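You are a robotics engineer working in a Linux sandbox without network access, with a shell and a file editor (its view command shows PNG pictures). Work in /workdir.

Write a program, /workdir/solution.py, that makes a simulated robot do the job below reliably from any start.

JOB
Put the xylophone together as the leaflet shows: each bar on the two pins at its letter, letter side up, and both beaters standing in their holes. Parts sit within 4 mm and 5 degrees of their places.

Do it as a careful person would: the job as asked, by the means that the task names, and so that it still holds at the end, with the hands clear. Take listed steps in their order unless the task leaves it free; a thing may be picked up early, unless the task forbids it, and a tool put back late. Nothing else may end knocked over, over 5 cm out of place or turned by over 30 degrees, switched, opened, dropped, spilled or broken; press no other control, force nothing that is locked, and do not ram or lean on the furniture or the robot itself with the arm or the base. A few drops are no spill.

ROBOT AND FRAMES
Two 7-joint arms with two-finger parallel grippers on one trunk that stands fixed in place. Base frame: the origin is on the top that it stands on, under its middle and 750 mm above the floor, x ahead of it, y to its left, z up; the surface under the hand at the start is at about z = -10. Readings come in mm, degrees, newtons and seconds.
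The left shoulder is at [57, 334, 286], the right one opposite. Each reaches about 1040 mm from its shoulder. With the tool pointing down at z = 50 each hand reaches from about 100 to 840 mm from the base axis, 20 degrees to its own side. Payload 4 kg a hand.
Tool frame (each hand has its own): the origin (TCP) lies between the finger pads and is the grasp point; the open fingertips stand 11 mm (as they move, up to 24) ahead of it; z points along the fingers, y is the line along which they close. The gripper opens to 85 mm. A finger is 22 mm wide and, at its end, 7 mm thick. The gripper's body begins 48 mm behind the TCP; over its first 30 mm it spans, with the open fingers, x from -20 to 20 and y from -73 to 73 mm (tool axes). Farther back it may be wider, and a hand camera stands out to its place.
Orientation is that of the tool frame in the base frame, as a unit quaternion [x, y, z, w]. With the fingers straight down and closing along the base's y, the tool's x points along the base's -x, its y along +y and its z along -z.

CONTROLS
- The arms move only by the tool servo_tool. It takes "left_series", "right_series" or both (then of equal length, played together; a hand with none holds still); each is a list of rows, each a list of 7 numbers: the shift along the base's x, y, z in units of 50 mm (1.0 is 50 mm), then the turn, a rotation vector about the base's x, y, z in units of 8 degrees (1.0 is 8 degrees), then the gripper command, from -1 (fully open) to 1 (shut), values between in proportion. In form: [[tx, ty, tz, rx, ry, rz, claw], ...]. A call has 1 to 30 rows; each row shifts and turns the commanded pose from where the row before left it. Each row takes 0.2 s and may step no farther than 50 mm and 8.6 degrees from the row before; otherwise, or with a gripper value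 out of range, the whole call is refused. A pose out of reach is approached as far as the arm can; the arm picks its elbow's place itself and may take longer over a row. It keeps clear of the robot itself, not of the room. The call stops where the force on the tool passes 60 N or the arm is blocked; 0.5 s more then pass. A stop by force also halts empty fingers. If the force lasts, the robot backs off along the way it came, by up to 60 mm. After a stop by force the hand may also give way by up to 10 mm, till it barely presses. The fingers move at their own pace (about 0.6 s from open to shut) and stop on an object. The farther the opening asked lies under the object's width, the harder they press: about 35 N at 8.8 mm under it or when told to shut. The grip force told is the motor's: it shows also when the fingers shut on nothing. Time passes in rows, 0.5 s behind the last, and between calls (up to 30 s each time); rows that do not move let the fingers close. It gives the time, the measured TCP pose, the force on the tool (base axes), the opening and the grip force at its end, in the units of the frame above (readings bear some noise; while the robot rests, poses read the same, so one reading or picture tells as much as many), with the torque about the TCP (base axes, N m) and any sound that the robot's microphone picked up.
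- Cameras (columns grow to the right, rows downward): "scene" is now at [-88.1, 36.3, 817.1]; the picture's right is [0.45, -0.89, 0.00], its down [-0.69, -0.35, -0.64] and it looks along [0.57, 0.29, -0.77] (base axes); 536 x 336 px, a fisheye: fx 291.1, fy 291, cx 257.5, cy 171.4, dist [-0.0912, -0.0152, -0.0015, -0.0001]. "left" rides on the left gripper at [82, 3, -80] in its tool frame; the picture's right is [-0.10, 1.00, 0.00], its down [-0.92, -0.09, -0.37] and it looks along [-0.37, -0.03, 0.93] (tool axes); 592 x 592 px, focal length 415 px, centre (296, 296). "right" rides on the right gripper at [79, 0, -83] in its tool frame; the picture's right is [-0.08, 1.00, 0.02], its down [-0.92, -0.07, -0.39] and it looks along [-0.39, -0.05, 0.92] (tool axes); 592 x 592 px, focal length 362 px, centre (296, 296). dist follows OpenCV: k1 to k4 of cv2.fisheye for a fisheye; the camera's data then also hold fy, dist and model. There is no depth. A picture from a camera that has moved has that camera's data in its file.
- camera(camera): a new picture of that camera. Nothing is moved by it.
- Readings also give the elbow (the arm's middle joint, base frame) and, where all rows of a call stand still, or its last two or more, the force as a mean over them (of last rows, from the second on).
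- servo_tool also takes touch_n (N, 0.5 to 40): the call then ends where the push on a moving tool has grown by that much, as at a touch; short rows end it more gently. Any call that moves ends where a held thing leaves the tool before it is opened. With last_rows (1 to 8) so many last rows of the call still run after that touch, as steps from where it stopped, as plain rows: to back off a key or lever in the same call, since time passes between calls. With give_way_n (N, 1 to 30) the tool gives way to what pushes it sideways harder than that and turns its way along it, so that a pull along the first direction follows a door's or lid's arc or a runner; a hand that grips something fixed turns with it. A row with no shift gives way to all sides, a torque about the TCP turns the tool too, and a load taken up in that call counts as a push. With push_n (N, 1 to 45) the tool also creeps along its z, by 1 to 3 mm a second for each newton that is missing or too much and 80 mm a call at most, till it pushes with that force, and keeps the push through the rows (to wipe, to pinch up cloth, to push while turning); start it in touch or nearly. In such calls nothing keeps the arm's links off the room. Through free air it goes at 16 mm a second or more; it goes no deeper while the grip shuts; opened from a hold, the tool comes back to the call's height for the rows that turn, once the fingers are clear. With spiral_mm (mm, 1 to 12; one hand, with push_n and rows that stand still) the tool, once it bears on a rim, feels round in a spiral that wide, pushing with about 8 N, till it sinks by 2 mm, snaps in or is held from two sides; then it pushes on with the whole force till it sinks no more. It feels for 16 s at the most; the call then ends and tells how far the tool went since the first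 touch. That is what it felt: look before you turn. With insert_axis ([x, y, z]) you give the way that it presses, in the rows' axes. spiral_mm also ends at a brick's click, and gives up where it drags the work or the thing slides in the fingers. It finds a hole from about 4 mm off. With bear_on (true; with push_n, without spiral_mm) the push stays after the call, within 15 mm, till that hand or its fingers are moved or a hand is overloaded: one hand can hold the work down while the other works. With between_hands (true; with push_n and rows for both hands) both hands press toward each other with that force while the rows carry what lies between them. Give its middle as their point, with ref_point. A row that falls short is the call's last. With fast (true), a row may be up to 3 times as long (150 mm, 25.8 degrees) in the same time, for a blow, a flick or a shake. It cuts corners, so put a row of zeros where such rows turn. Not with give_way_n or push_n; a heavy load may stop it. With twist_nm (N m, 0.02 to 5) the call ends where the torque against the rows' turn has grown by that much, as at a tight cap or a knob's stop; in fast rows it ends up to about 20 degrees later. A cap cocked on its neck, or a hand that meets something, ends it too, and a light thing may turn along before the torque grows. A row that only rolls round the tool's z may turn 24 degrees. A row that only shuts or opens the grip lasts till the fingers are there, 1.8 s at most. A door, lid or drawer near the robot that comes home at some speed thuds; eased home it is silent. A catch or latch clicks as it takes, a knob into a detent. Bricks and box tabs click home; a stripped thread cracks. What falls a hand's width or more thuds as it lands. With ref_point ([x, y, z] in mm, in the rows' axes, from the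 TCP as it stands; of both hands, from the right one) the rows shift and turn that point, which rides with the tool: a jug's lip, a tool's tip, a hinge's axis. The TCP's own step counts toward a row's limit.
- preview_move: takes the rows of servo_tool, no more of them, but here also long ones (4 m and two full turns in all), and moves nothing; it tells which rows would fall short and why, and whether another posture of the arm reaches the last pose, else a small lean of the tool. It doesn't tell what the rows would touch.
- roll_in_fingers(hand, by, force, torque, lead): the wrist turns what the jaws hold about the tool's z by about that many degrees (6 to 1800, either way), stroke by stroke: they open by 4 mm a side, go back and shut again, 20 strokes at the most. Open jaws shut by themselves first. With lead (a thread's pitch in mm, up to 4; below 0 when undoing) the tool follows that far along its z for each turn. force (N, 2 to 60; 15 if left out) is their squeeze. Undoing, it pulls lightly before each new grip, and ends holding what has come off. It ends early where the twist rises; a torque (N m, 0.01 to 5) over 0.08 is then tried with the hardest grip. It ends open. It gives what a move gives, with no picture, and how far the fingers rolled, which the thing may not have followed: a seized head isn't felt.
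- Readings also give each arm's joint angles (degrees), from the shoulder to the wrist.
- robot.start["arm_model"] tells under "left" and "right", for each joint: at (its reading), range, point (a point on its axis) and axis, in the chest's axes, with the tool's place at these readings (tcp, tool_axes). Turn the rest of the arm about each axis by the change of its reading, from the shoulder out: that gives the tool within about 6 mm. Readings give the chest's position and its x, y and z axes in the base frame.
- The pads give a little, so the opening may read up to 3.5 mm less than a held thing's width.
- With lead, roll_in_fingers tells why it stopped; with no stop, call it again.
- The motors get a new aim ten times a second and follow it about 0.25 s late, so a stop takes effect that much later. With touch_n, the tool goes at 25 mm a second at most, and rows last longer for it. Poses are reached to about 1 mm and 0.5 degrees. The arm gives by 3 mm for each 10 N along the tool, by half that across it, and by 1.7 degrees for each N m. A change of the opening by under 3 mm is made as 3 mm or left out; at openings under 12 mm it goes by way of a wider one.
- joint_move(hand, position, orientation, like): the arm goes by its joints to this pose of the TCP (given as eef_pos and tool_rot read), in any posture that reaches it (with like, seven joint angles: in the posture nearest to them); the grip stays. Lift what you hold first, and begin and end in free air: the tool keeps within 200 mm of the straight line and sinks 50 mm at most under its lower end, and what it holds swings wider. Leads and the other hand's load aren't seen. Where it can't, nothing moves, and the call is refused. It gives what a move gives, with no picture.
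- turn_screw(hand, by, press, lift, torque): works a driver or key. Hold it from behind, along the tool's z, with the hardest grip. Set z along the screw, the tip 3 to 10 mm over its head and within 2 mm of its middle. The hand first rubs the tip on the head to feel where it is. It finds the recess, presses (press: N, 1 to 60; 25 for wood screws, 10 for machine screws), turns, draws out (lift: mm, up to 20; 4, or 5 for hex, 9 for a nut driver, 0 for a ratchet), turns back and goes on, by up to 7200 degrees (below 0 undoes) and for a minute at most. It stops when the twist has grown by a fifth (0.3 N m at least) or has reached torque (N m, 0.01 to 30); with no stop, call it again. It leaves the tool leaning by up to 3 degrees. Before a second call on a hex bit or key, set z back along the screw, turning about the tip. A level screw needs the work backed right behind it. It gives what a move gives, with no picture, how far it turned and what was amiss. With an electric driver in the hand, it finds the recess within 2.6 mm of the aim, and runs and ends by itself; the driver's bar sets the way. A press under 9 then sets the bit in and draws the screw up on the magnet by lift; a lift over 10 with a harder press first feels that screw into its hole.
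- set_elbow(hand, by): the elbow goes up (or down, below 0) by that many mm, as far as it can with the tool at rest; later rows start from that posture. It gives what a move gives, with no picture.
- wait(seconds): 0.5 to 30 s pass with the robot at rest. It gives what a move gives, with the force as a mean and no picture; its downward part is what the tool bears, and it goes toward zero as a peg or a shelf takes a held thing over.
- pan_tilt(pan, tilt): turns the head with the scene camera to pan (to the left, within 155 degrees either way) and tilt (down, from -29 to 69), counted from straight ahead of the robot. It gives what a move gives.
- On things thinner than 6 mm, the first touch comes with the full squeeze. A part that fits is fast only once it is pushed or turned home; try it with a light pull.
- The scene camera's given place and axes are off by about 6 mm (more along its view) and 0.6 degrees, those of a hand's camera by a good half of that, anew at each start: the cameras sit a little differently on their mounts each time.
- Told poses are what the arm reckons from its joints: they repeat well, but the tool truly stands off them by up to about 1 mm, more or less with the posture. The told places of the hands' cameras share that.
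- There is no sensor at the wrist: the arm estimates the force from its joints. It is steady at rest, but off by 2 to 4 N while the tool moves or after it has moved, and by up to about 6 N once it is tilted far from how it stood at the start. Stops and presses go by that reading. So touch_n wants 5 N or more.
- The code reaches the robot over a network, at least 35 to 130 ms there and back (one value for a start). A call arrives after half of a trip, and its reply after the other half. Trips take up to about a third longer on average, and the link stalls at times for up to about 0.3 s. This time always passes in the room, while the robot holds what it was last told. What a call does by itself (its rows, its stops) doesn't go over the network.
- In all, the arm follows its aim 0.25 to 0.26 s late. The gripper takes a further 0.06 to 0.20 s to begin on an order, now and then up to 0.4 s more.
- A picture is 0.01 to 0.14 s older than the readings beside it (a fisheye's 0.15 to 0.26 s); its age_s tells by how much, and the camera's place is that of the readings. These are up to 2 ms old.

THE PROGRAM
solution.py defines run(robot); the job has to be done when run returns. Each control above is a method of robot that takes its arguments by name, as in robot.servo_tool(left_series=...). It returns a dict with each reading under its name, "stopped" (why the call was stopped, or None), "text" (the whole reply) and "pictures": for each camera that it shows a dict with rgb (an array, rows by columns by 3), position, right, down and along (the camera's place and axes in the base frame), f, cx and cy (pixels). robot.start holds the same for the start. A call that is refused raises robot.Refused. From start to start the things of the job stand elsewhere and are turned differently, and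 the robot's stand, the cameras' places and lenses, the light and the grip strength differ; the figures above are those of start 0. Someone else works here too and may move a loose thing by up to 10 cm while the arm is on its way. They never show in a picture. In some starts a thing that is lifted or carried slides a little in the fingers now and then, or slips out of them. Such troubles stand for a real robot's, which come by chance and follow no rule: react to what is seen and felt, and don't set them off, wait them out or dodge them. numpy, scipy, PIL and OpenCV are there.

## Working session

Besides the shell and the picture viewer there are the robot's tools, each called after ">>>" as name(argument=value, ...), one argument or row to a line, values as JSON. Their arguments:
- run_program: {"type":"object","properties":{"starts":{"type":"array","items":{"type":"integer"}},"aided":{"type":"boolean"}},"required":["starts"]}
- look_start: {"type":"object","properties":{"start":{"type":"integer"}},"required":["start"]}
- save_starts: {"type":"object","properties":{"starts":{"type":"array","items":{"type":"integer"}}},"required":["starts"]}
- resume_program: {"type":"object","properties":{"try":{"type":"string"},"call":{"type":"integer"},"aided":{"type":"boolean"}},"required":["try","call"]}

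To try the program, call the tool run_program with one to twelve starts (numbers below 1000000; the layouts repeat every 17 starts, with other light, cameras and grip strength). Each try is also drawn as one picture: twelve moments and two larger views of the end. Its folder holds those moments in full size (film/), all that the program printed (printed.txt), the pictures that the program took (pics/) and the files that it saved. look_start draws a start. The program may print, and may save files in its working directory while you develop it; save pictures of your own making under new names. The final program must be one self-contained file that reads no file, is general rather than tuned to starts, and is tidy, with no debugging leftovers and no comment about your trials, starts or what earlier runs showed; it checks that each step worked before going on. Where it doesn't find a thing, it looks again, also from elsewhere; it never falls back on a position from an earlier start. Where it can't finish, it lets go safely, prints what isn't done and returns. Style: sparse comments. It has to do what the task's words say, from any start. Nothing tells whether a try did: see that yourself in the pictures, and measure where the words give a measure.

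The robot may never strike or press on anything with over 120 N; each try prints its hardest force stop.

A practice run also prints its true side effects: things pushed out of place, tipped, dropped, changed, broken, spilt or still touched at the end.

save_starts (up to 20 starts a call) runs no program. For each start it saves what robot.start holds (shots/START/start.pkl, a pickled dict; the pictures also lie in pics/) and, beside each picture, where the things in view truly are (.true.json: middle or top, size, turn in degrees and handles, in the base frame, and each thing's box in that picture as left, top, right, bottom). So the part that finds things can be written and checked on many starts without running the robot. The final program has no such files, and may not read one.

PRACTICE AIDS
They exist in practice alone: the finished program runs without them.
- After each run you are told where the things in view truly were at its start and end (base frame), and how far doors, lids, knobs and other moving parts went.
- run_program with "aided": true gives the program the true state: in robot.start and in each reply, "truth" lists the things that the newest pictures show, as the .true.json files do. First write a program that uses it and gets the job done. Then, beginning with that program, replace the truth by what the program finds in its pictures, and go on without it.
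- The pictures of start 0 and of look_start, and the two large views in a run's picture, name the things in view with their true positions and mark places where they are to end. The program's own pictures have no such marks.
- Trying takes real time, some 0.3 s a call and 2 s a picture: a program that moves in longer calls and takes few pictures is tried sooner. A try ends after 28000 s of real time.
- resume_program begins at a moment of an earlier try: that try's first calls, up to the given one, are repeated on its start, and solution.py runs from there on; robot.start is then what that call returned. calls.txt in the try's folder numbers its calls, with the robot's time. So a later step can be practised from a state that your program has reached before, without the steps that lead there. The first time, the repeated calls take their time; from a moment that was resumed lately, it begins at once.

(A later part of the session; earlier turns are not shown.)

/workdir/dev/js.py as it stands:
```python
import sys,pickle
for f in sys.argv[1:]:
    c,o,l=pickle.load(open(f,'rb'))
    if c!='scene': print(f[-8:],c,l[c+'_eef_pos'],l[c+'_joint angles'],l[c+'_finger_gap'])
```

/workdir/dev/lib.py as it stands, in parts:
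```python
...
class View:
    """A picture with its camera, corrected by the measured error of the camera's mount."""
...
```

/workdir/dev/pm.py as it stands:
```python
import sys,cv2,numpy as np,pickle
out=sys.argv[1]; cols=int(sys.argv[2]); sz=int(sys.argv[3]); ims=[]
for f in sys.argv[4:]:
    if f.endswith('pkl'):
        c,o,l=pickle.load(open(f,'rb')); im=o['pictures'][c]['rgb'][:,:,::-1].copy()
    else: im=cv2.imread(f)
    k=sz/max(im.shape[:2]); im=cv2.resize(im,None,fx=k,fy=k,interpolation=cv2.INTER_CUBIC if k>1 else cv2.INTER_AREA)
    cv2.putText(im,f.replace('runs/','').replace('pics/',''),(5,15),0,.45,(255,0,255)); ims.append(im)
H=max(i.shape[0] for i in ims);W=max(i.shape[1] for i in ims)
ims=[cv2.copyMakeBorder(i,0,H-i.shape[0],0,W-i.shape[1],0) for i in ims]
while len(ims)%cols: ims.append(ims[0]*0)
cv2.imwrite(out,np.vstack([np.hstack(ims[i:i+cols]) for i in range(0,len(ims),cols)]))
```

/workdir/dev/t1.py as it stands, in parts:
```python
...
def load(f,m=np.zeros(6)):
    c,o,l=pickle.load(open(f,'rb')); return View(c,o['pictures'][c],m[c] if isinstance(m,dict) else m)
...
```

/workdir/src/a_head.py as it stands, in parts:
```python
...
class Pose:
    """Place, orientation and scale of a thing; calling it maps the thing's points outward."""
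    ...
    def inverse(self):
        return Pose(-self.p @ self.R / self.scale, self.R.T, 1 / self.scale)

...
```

>>> run_program(
  starts=[0,2,4],
)

```text
start 0: the program ran to its end; ended at 308 s after 224 calls; force stops 0; side effects: gl bar9 was dropped, not set down; picture: runs/011_start0/film.png
truly, at the start (base frame, mm): xylophone frame middle [284.0, 165.0, 25.0], turned -84.0 degrees; low c note bar middle [161.0, 423.0, -3.0], turned 91.0 degrees; low d note bar middle [235.0, 586.0, -3.0], turned 98.0 degrees; low e note bar middle [257.0, -174.0, -3.0], turned -83.0 degrees; low f note bar middle [283.0, 676.0, -3.0], turned -84.0 degrees; low g note bar middle [231.0, -220.0, -3.0], turned 97.0 degrees; low a note bar middle [285.0, -123.0, -3.0], turned 94.0 degrees; high c note bar middle [401.0, -334.0, -3.0], turned 84.0 degrees; high d note bar middle [294.0, -267.0, -3.0], turned 90.0 degrees; high e note bar middle [336.0, 495.0, -3.0], turned -6.0 degrees; high f note bar middle [505.0, 496.0, -3.0], turned -170.0 degrees; high g note bar middle [232.0, 473.0, -3.0], turned -98.0 degrees; beater middle [433.0, -164.0, 9.0], turned -7.0 degrees; beater middle [477.0, -174.0, 9.0], turned -7.0 degrees; beater rest middle [455.0, -169.0, 1.0], turned -97.0 degrees; leaflet middle [557.0, 178.0, 123.0], turned -90.0 degrees
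truly, at the end (base frame, mm): xylophone frame middle [284.0, 165.0, 25.0], turned -84.0 degrees; low c note bar middle [274.0, 353.0, 39.0], turned 96.0 degrees; low d note bar middle [277.0, 320.0, 39.0], turned 96.0 degrees; low e note bar middle [280.0, 285.0, 39.0], turned -84.0 degrees; low f note bar middle [285.0, 252.0, 39.0], turned -84.0 degrees; low g note bar middle [288.0, 217.0, 39.0], turned 97.0 degrees; low a note bar middle [291.0, 184.0, 39.0], turned 97.0 degrees; low h note bar middle [295.0, 149.0, 39.0], turned 95.0 degrees; high c note bar middle [298.0, 115.0, 39.0], turned 95.0 degrees; high d note bar middle [294.0, -266.0, -3.0], turned 92.0 degrees; high f note bar middle [505.0, 496.0, -3.0], turned -170.0 degrees; beater middle [433.0, -164.0, 9.0], turned -7.0 degrees; beater middle [477.0, -174.0, 9.0], turned -7.0 degrees; beater rest middle [455.0, -169.0, 1.0], turned -97.0 degrees
d stopped in row 5 (left hand): the held thing left the tool; the commanded pose is now the

start 2: the program ran to its end; ended at 348 s after 250 calls; force stops 0; side effects: gl bar11 is still touched; picture: runs/011_start2/film.png
truly, at the start (base frame, mm): xylophone frame middle [317.0, -9.0, 28.0], turned -88.0 degrees; low c note bar middle [290.0, 438.0, -2.0], turned 86.0 degrees; low d note bar middle [224.0, 259.0, -2.0], turned 96.0 degrees; low e note bar middle [267.0, -277.0, -2.0], turned -90.0 degrees; low f note bar middle [268.0, -501.0, -2.0], turned 103.0 degrees; low g note bar middle [401.0, -567.0, -2.0], turned -91.0 degrees; low a note bar middle [222.0, 305.0, -2.0], turned 94.0 degrees; low h note bar middle [274.0, 376.0, -2.0], turned -91.0 degrees; high c note bar middle [288.0, -341.0, -2.0],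 turned 93.0 degrees; high d note bar middle [319.0, -420.0, -2.0], turned 90.0 degrees; high e note bar middle [235.0, 498.0, -2.0], turned -87.0 degrees; high f note bar middle [400.0, 313.0, -2.0], turned 1.0 degrees; high g note bar middle [508.0, 331.0, -2.0], turned 21.0 degrees; beater middle [428.0, -358.0, 11.0], turned -2.0 degrees; beater middle [476.0, -365.0, 11.0], turned -2.0 degrees; leaflet middle [664.0, 29.0, 118.0], turned -86.0 degrees
truly, at the end (base frame, mm): xylophone frame middle [317.0, -9.0, 28.0], turned -88.0 degrees; low c note bar middle [321.0, 192.0, 43.0], turned 92.0 degrees; low d note bar middle [224.0, 259.0, -2.0], turned 96.0 degrees; low e note bar middle [267.0, -277.0, -2.0], turned -90.0 degrees; low f note bar middle [323.0, 82.0, 43.0], turned 92.0 degrees; low g note bar middle [326.0, 46.0, 43.0], turned -87.0 degrees; low a note bar middle [326.0, 9.0, 43.0], turned 90.0 degrees; low h note bar middle [328.0, -27.0, 43.0], turned -87.0 degrees; high c note bar middle [328.0, -64.0, 43.0], turned 92.0 degrees; high d note bar middle [330.0, -100.0, 43.0], turned 92.0 degrees; high e note bar middle [331.0, -137.0, 43.0], turned -87.0 degrees; high f note bar middle [333.0, -174.0, 144.0], turned -88.0 degrees; high g note bar middle [508.0, 331.0, -2.0], turned 21.0 degrees; beater middle [428.0, -358.0, 11.0], turned -2.0 degrees; beater middle [476.0, -365.0, 11.0], turned -2.0 degrees; beater rest middle [452.0, -361.0, 2.0], turned -92.0 degrees
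D no hand can take it
D no hand can take it
E no hand can take it
E no hand can take it
f the frame is not where it was

start 4: the program ran to its end; ended at 365 s after 292 calls; force stops 0; side effects: gl bar11 is still touched; picture: runs/011_start4/film.png
truly, at the start (base frame, mm): xylophone frame middle [259.0, -174.0, 29.0], turned 89.0 degrees; low c note bar middle [212.0, 263.0, 2.0], turned -92.0 degrees; low d note bar middle [304.0, -563.0, 2.0], turned 105.0 degrees; low e note bar middle [262.0, 199.0, 2.0], turned 87.0 degrees; low f note bar middle [480.0, 290.0, 2.0], turned 68.0 degrees; low g note bar middle [147.0, -681.0, 2.0], turned -23.0 degrees; low a note bar middle [255.0, -439.0, 2.0], turned 92.0 degrees; low h note bar middle [312.0, -612.0, 2.0], turned 99.0 degrees; high c note bar middle [173.0, 139.0, 2.0], turned -73.0 degrees; high d note bar middle [392.0, 137.0, 2.0], turned 7.0 degrees; high e note bar middle [504.0, 105.0, 2.0], turned 50.0 degrees; high f note bar middle [285.0, 85.0, 2.0], turned -88.0 degrees; high g note bar middle [264.0, -492.0, 2.0], turned 94.0 degrees; beater middle [486.0, -539.0, 4.0], turned 17.0 degrees; beater middle [524.0, -517.0, 14.0], turned 33.0 degrees; beater rest middle [520.0, -497.0, 5.0], turned -57.0 degrees
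truly, at the end (base frame, mm): xylophone frame middle [259.0, -174.0, 29.0], turned 89.0 degrees; low c note bar middle [248.0, -359.0, 43.0], turned -92.0 degrees; low d note bar middle [248.0, -325.0, 43.0], turned 89.0 degrees; low e note bar middle [248.0, -292.0, 43.0], turned 88.0 degrees; low f note bar middle [249.0, -259.0, 43.0], turned 89.0 degrees; low g note bar middle [250.0, -225.0, 43.0], turned 88.0 degrees; low a note bar middle [251.0, -190.0, 43.0], turned 90.0 degrees; low h note bar middle [251.0, -158.0, 43.0], turned 89.0 degrees; high c note bar middle [252.0, -124.0, 43.0], turned -93.0 degrees; high d note bar middle [253.0, -90.0, 43.0], turned 89.0 degrees; high e note bar middle [253.0, -57.0, 43.0], turned 90.0 degrees; high f note bar middle [252.0, -24.0, 142.0], turned -91.0 degrees; high g note bar middle [264.0, -492.0, 2.0], turned 94.0 degrees; beater middle [486.0, -539.0, 4.0], turned 17.0 degrees; beater middle [524.0, -517.0, 14.0], turned 33.0 degrees; leaflet middle [640.0, -187.0, 138.0], turned -87.0 degrees
f the frame is not where it was
```

```bash
cd /workdir && tail -22 runs/011_start0/log.txt | cut -c1-200; for s in 2 4; do echo; grep -E "calib|frame \[|down|touched|unwind|preview|!!" runs/011_start$s/log.txt | cut -c1-150 | head -48; done
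```

```text
   held fit [0. 0. 0.] [ 0.22  0.33  0.8   0.01  0.09 -0.02] 125 63 rim bias -0.12
   frame [-0.   -0.09  0.01] -0.02 118
   error [-0.89 -0.31 -0.78 -0.89 -0.17 -0.8 ]
  [v050 right t=279]
   held fit [0. 0. 0.] [ 0.41  0.01  0.25  0.01  0.03 -0.09] 121 63 rim bias -0.20
   frame [0.07 0.13 0.01] 0.01 118
   error [-0.31 -0.07 -0.25 -0.31  0.05 -0.23]
   down False [ 0.61 -0.02 11.12] 11.09 [ 0.5 -1.9 -0.1]
  [v051 right t=284]
BAR d
   left lean 0 along 0 spare 12 cost 2 swing 7
  [v052 left t=299]
   sees d(0.3,moved 0.3)
  [v053 left t=302]
   held fit [0. 0. 0.] [ 0.47 -0.09  0.08  0.    0.22  0.05] 115 64 rim bias -0.29
   gap 0.32 [ 0.6 -1.4  0.1] [ 58.9  64.8 -24.7  57.5  25.5  62.6 -81.7]
   !! 306.80 stopped in row 5 (left hand): the held thing left the tool; the commanded pose is now the measured one []
TROUBLE stopped in row 5 (left hand): the held thing left the tool; the commanded pose is now the measured one
  [v054 left t=308]
  [v055 right t=308]
  [v056 scene t=308]
cpu 10.54

   unwind left [-144.4  -23.3 -157.8   95.6  -31.4   77.6  128.9]
calibrated 8 [317.46 -10.09 -10.13] -88.10 107.70 {'left': array([-1.15,  1.04, -0.31, -0.14, -0.38,  0.22]), 'right': array([-0.02,  1.79,  1.78, -0.
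   unwind right [-136.1  -25.  -146.    95.2  -35.3   80.3  132.5]
   frame [-0.14  1.38  0.38] 0.08 74
   frame [0.09 0.1  0.35] 0.07 72
   down False [0.21 0.05 1.31] 1.00 [-0.9 -1.2  1.2]
   frame [ 0.06 -1.42  0.33] -0.16 115
   frame [ 0.2  -0.04  0.2 ] 0.02 112
   frame [-0.3   0.08  0.22] 0.01 114
   frame [-0.03 -0.12  0.28] -0.01 112
   down False [-0.59 -0.68  0.87] 1.00 [-1.1  1.   0.7]
   frame [-0.04  0.01  0.33] -0.03 123
   frame [0.07 0.1  0.28] 0.01 148
   down False [ 0.18  0.39 13.43] 14.24 [-0.8 -0.7  0.2]
   frame [-0.13  0.03  0.43] -0.01 126
   down False [ 0.01 -0.09 14.  ] 14.50 [-0.7  0.   1.8]
   frame [0.39 0.72 0.22] -0.07 79
   frame [-0.04  0.09  0.4 ] -0.01 77
   down False [ 0.52  0.17 14.6 ] 14.63 [-0.9  0.   2.5]
   frame [ 0.12 -1.    0.23] 0.18 72
   frame [ 0.1  -0.03  0.27] 0.00 71
   down False [-0.18  0.05 14.85] 15.46 [-2.   0.9  2. ]
   frame [-0.62 -0.15  0.2 ] -0.14 97
   frame [0.06 0.18 0.25] -0.02 96
   down False [ 0.36 -0.71 14.27] 14.52 [0.4 0.6 1.4]
   frame [0.14 0.4  0.22] 0.05 74
   frame [-0.11  0.07  0.2 ] -0.01 76
   down False [ 0.04 -0.32 14.73] 14.24 [-1.  -1.3  1.5]
   frame [ 0.   -0.89  0.03] -0.03 24

calibrated 6 [ 259.27 -174.42   -6.38] 88.68 98.09 {'left': array([-2.5 , -1.47,  3.44, -0.02, -0.02,  0.16]), 'right': array([ 3.71,  0.77, -3.48,  0
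   frame [-1.09 -0.6   0.19] -0.20 76
   down False [ 0.71 -0.05  0.85] 1.00 [ 0.1  0.7 -0.5]
   frame [ 0.4   0.59 -0.13] 0.15 82
   frame [-0.1  -0.36 -0.07] 0.01 84
   frame [ 0.04  0.06 -0.12] 0.02 84
   frame [-0.05  0.15 -0.16] 0.03 84
   down False [-0.05  0.22 12.06] 11.85 [ 0.3  1.1 -0.3]
   frame [ 0.01 -0.73 -0.09] -0.06 118
   frame [0.52 0.16 0.12] 0.05 115
   frame [-0.11 -0.06  0.05] -0.01 114
   frame [-0.14 -0.09  0.07] 0.01 114
   frame [-0.22  0.29 -0.03] -0.02 114
   down False [ 0.07  0.26 12.04] 12.52 [-0.7  2.4  2.1]
   frame [ 0.33 -0.32  0.01] 0.03 128
   frame [ 0.15  0.22 -0.06] -0.00 127
   frame [-0.09 -0.15 -0.03] -0.02 126
   frame [-0.2   0.05  0.06] -0.01 126
   frame [ 0.31  0.19 -0.14] 0.04 129
   down False [-0.77  0.08 11.84] 12.14 [-0.7  1.9  0.5]
   frame [-0.43  0.9   0.01] 0.03 77
   frame [ 0.22 -0.21 -0.09] -0.04 77
   frame [-0.14 -0.05 -0.05] -0.01 77
   frame [-0.02  0.04 -0.06] -0.00 77
   frame [ 0.09  0.18 -0.13] -0.04 76
   down False [-0.41 -0.29 11.33] 11.95 [ 0.2  0.9 -0.7]
   frame [-0.03 -0.12 -0.07] 0.08 83
   down False [ 0.3  -0.33 12.19] 12.52 [ 1.   0.1 -1.1]
   frame [ 0.08 -0.07 -0.07] 0.02 94
   frame [-0.    0.12 -0.08] 0.01 95
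   down False [-0.24 -0.34 11.77] 11.77 [0.8 0.8 0.2]
   frame [ 0.02 -0.06 -0.08] -0.02 91
   frame [-0.09 -0.34 -0.15] -0.03 91
   frame [0.03 0.04 0.05] 0.06 92
   frame [-0.06  0.29 -0.11] -0.08 89
   down False [ 0.16 -0.   12.33] 12.43 [-0.2  0.7  0.3]
   frame [ 0.39 -0.32  0.09] -0.02 105
   frame [-0.18 -0.03  0.09] -0.00 99
   down False [ 0.59  0.31 11.66] 12.37 [-0.7  1.  -1. ]
   frame [ 0.35  1.17 -0.19] 0.07 95
   frame [-0.05  0.05 -0.21] -0.04 97
   down False [-0.35 -0.21 12.87] 12.75 [-0.2  0.5  0.2]
   frame [ 0.16 -1.01  0.12] -0.00 37
```

```bash
cd /workdir && python3 dev/pm.py dev/m.png 3 480 $(ls runs/011_start2/v*.pkl | tail -4 | head -1) $(ls runs/011_start4/v*.pkl | tail -4 | head -1) runs/011_start0/v054.pkl runs/011_start0/v051.pkl $(ls runs/011_start2/v*.pkl | tail -7 | head -1) $(ls runs/011_start4/v*.pkl | tail -7 | head -1); python3 dev/js.py runs/011_start0/v05[34].pkl; tail -12 runs/011_start0/calls.txt; grep -B3 -A3 TROUBLE runs/011_start2/log.txt | head -20
```

```text
v053.pkl left [293.4, -268.8, 14.6] [58.9, 64.8, -24.7, 57.5, 25.5, 62.5, -81.7] 36.7
v054.pkl left [292.9, -234.3, 165.6] [56.6, 50.2, -25.9, 59.2, 20.7, 74.5, -79.3] 0.0
213 298.9 s camera
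214 300.4 s servo_tool
215 301.8 s servo_tool
216 301.9 s camera
217 304.0 s servo_tool
218 305.2 s servo_tool
219 305.3 s preview_move
220 306.8 s servo_tool
221 308.0 s servo_tool
222 308.1 s camera
223 308.2 s camera
224 308.3 s camera
   down False [0.21 0.05 1.31] 1.00 [-0.9 -1.2  1.2]
  [v018 left t=125]
BAR D
TROUBLE no hand can take it
BAR D
TROUBLE no hand can take it
BAR E
TROUBLE no hand can take it
BAR E
TROUBLE no hand can take it
BAR F
   right lean 0 along 0 spare 12 cost 13 swing 11
  [v019 right t=140]
--
  [v057 left t=346]
   held fit [-3. -4.  4.] [ 0.32 -0.12  1.13 -0.01 -0.18 -0.1 ] 115 64 rim bias -0.23
   frame [ 0.   -0.89  0.03] -0.03 24
TROUBLE the frame is not where it was
  [v058 left t=348]
  [v059 right t=348]
```

View /workdir/dev/m.png

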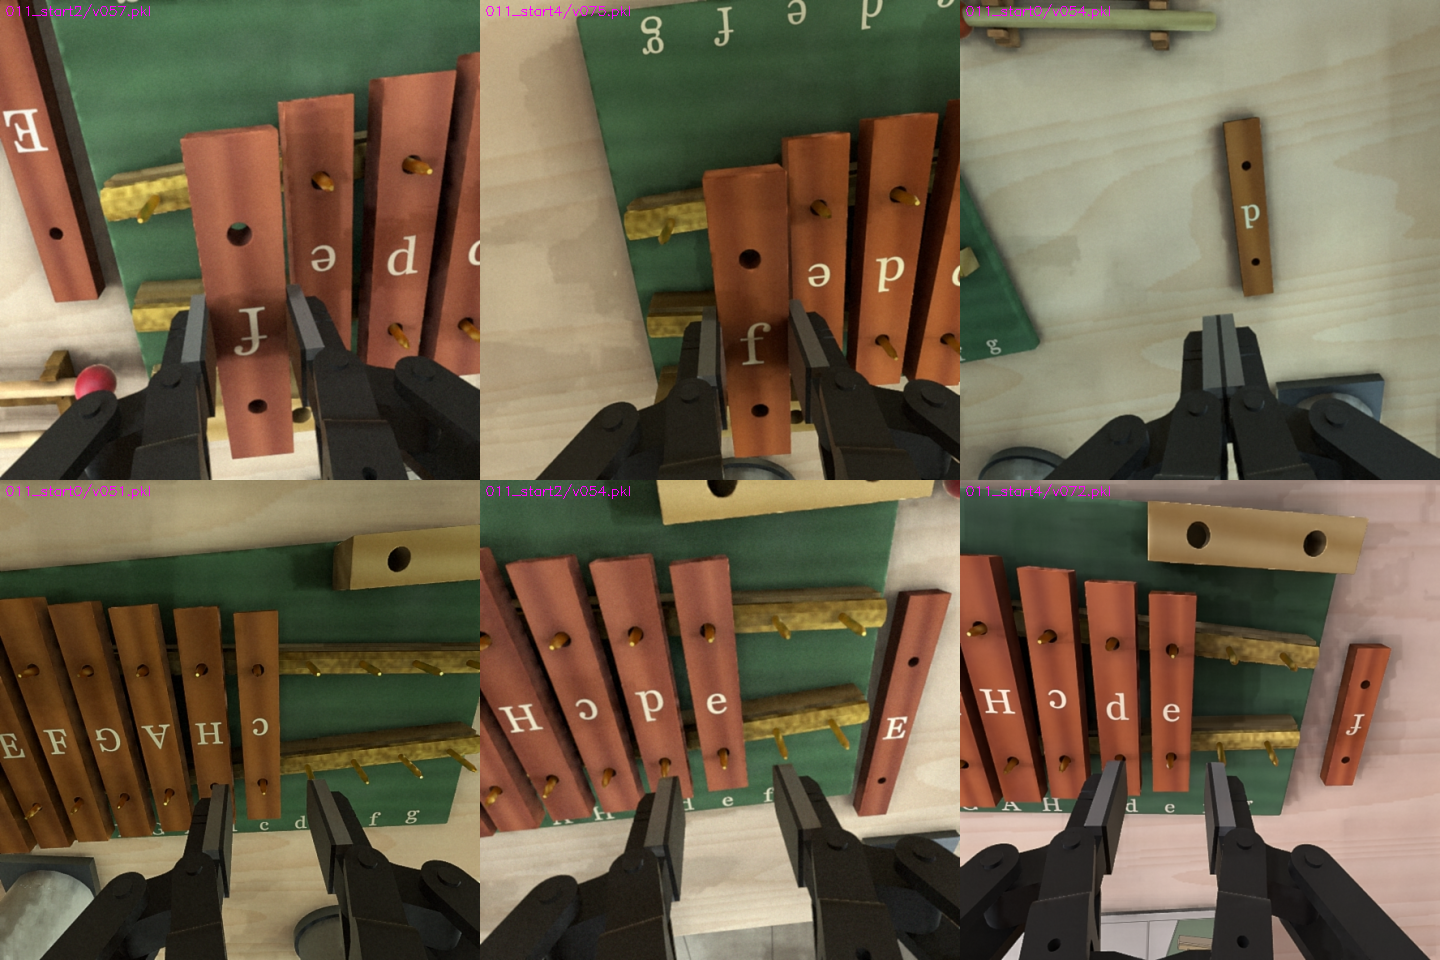

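```bash
cd /workdir && python3 dev/pm.py dev/m.png 4 390 runs/004_start{0,1,4,11}/v019bt.pkl runs/004_start{0,1,4,11}/v020bt.pkl runs/004_start{0,1,4,11}/v011sv.pkl; python3 - <<'EOF'
import sys; sys.path.insert(0,'dev')
from t1 import *
for s in (0,1,4,11):
    for f in ('v019bt','v011sv'):
        v=load(f'runs/004_start{s}/{f}.pkl'); m=v.redness-v.yellowness
        mm=cv2.erode(m,np.ones((7,7))); i,j=np.unravel_index(mm.argmax(),m.shape)
        print(s,f,'ball',v.rgb[i,j],v.redness[i,j].round(2),v.yellowness[i,j].round(2),'median',np.median(v.redness).round(2),np.median(v.yellowness).round(2),np.percentile(m-np.median(m),[90,97,99,99.5,99.9]))
import json
fs=[pickle.load(open(f'shots/{s}/start.pkl','rb')) for s in range(40)]
for h in ('left','right'):
    o=[]
    for d in fs:
        v=View(h,d['pictures'][h],np.zeros(6)); T=Pose(d[h+'_eef_pos'],Rotation.from_quat(d[h+'_tool_rot']).as_matrix()); c=T.inverse()@v.camera
        o.append([*c.p,np.degrees(np.arcsin(-c.R[0,2])),v.focal[0]])
    print(h,np.min(o,0),np.max(o,0))
EOF
```

```text
0 v019bt ball [128.  55.  35.] 0.8 0.41 median 0.12 0.28 [0.03 0.06 0.1  0.24 0.53]
0 v011sv ball [147.  61.  35.] 0.85 0.47 median 0.14 0.31 [0.07 0.1  0.12 0.15 0.4 ]
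1 v019bt ball [138.  44.  25.] 1.07 0.49 median 0.11 0.3 [0.09 0.32 0.4  0.61 0.71]
1 v011sv ball [141.  58.  40.] 0.85 0.33 median 0.13 0.31 [0.08 0.3  0.38 0.41 0.64]
4 v019bt ball [161.  35.  45.] 1.41 -0.23 median 0.15 0.07 [0.04 0.23 0.3  1.04 1.38]
4 v011sv ball [141.  40.  52.] 1.18 -0.23 median 0.16 0.08 [0.04 0.19 0.27 0.3  1.18]
11 v019bt ball [101.  28.  24.] 1.13 0.17 median 0.07 0.12 [0.02 0.24 0.35 0.76 0.94]
11 v011sv ball [112.  37.  29.] 1.03 0.18 median 0.08 0.13 [0.22 0.29 0.33 0.36 0.79]
left [ 74.    -4.8  -86.1   20.82 364.  ] [ 85.6    7.4  -77.2   29.64 449.6 ]
right [ 74.6   -6.64 -86.77  20.97 361.8 ] [ 86.73   5.5  -79.75  30.08 455.9 ]
```

View /workdir/dev/m.png

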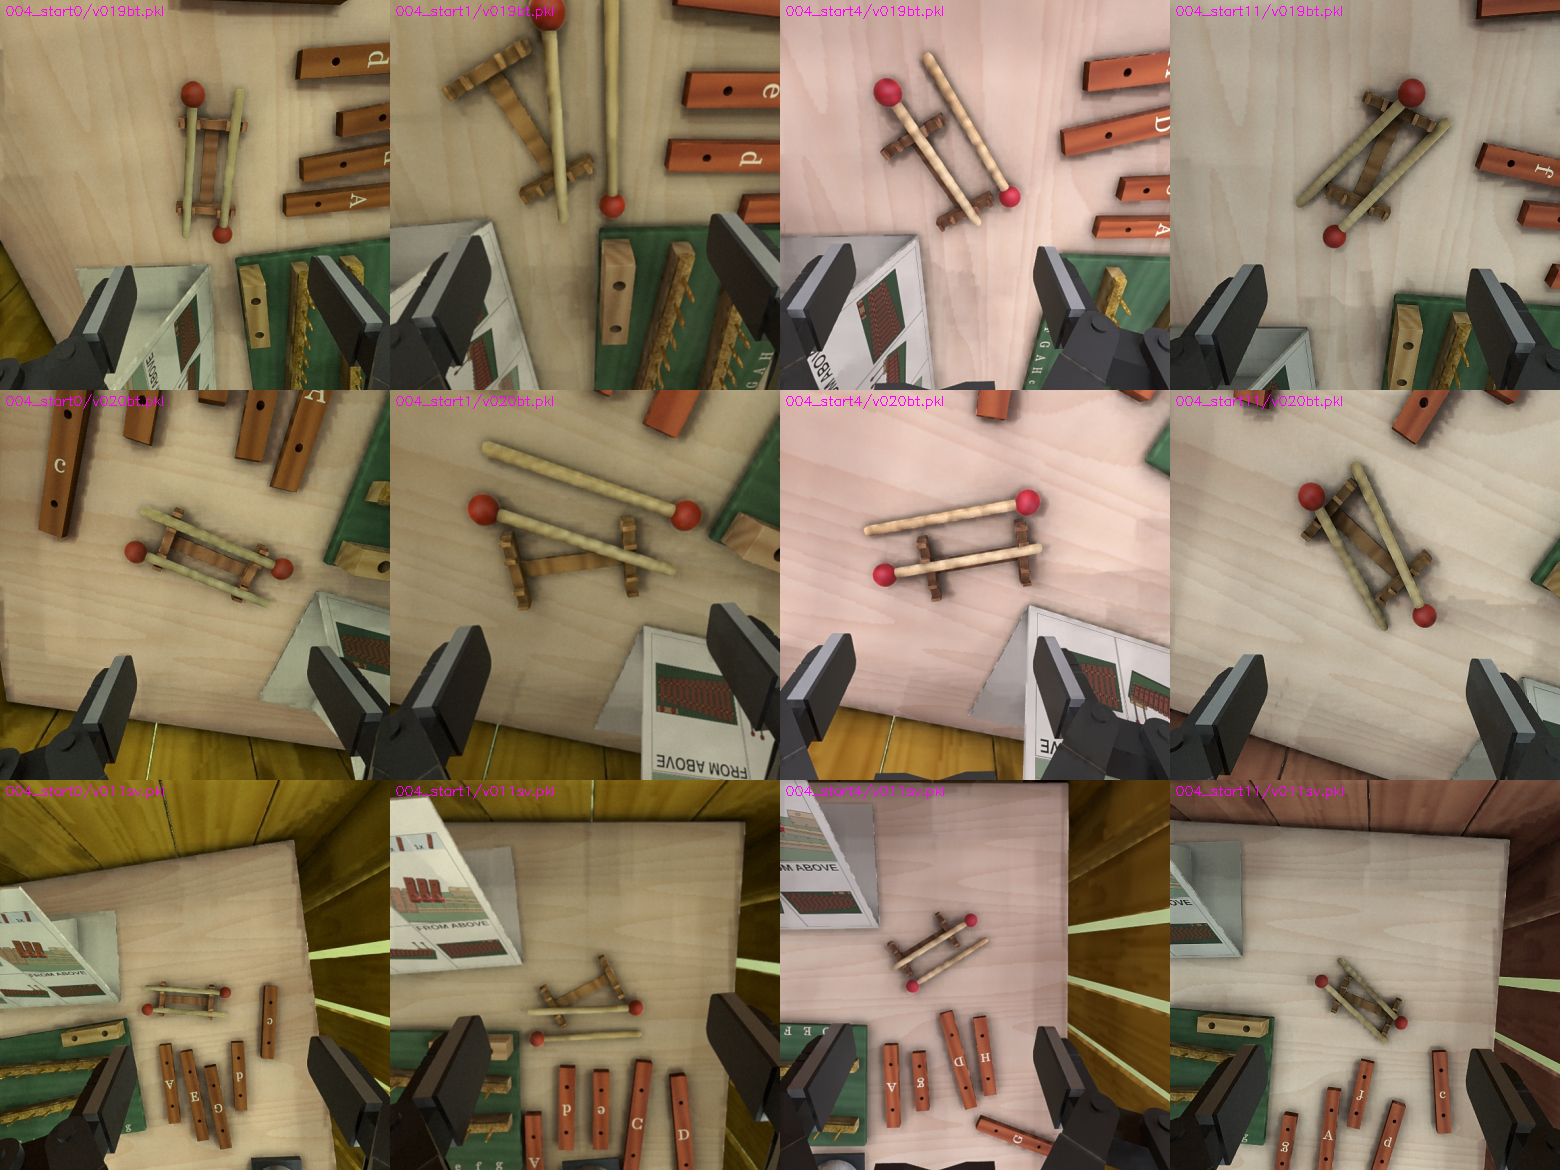

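```bash
cd /workdir && python3 - <<'EOF'
import sys; sys.path.insert(0,'dev')
from t1 import *
rows=[]
for feat in (lambda v:v.yellowness-v.redness, lambda v:v.yellowness):
    r=[]
    for s in (0,1,4,11):
        v=load(f'runs/004_start{s}/v020bt.pkl'); m=feat(v)[40:400,110:490]; m=m-np.median(m)
        r.append(np.clip(128+m*600,0,255).astype(np.uint8))
    rows.append(np.hstack(r))
cv2.imwrite('dev/m.png',np.vstack(rows))
EOF
```

```text
(no output)
```

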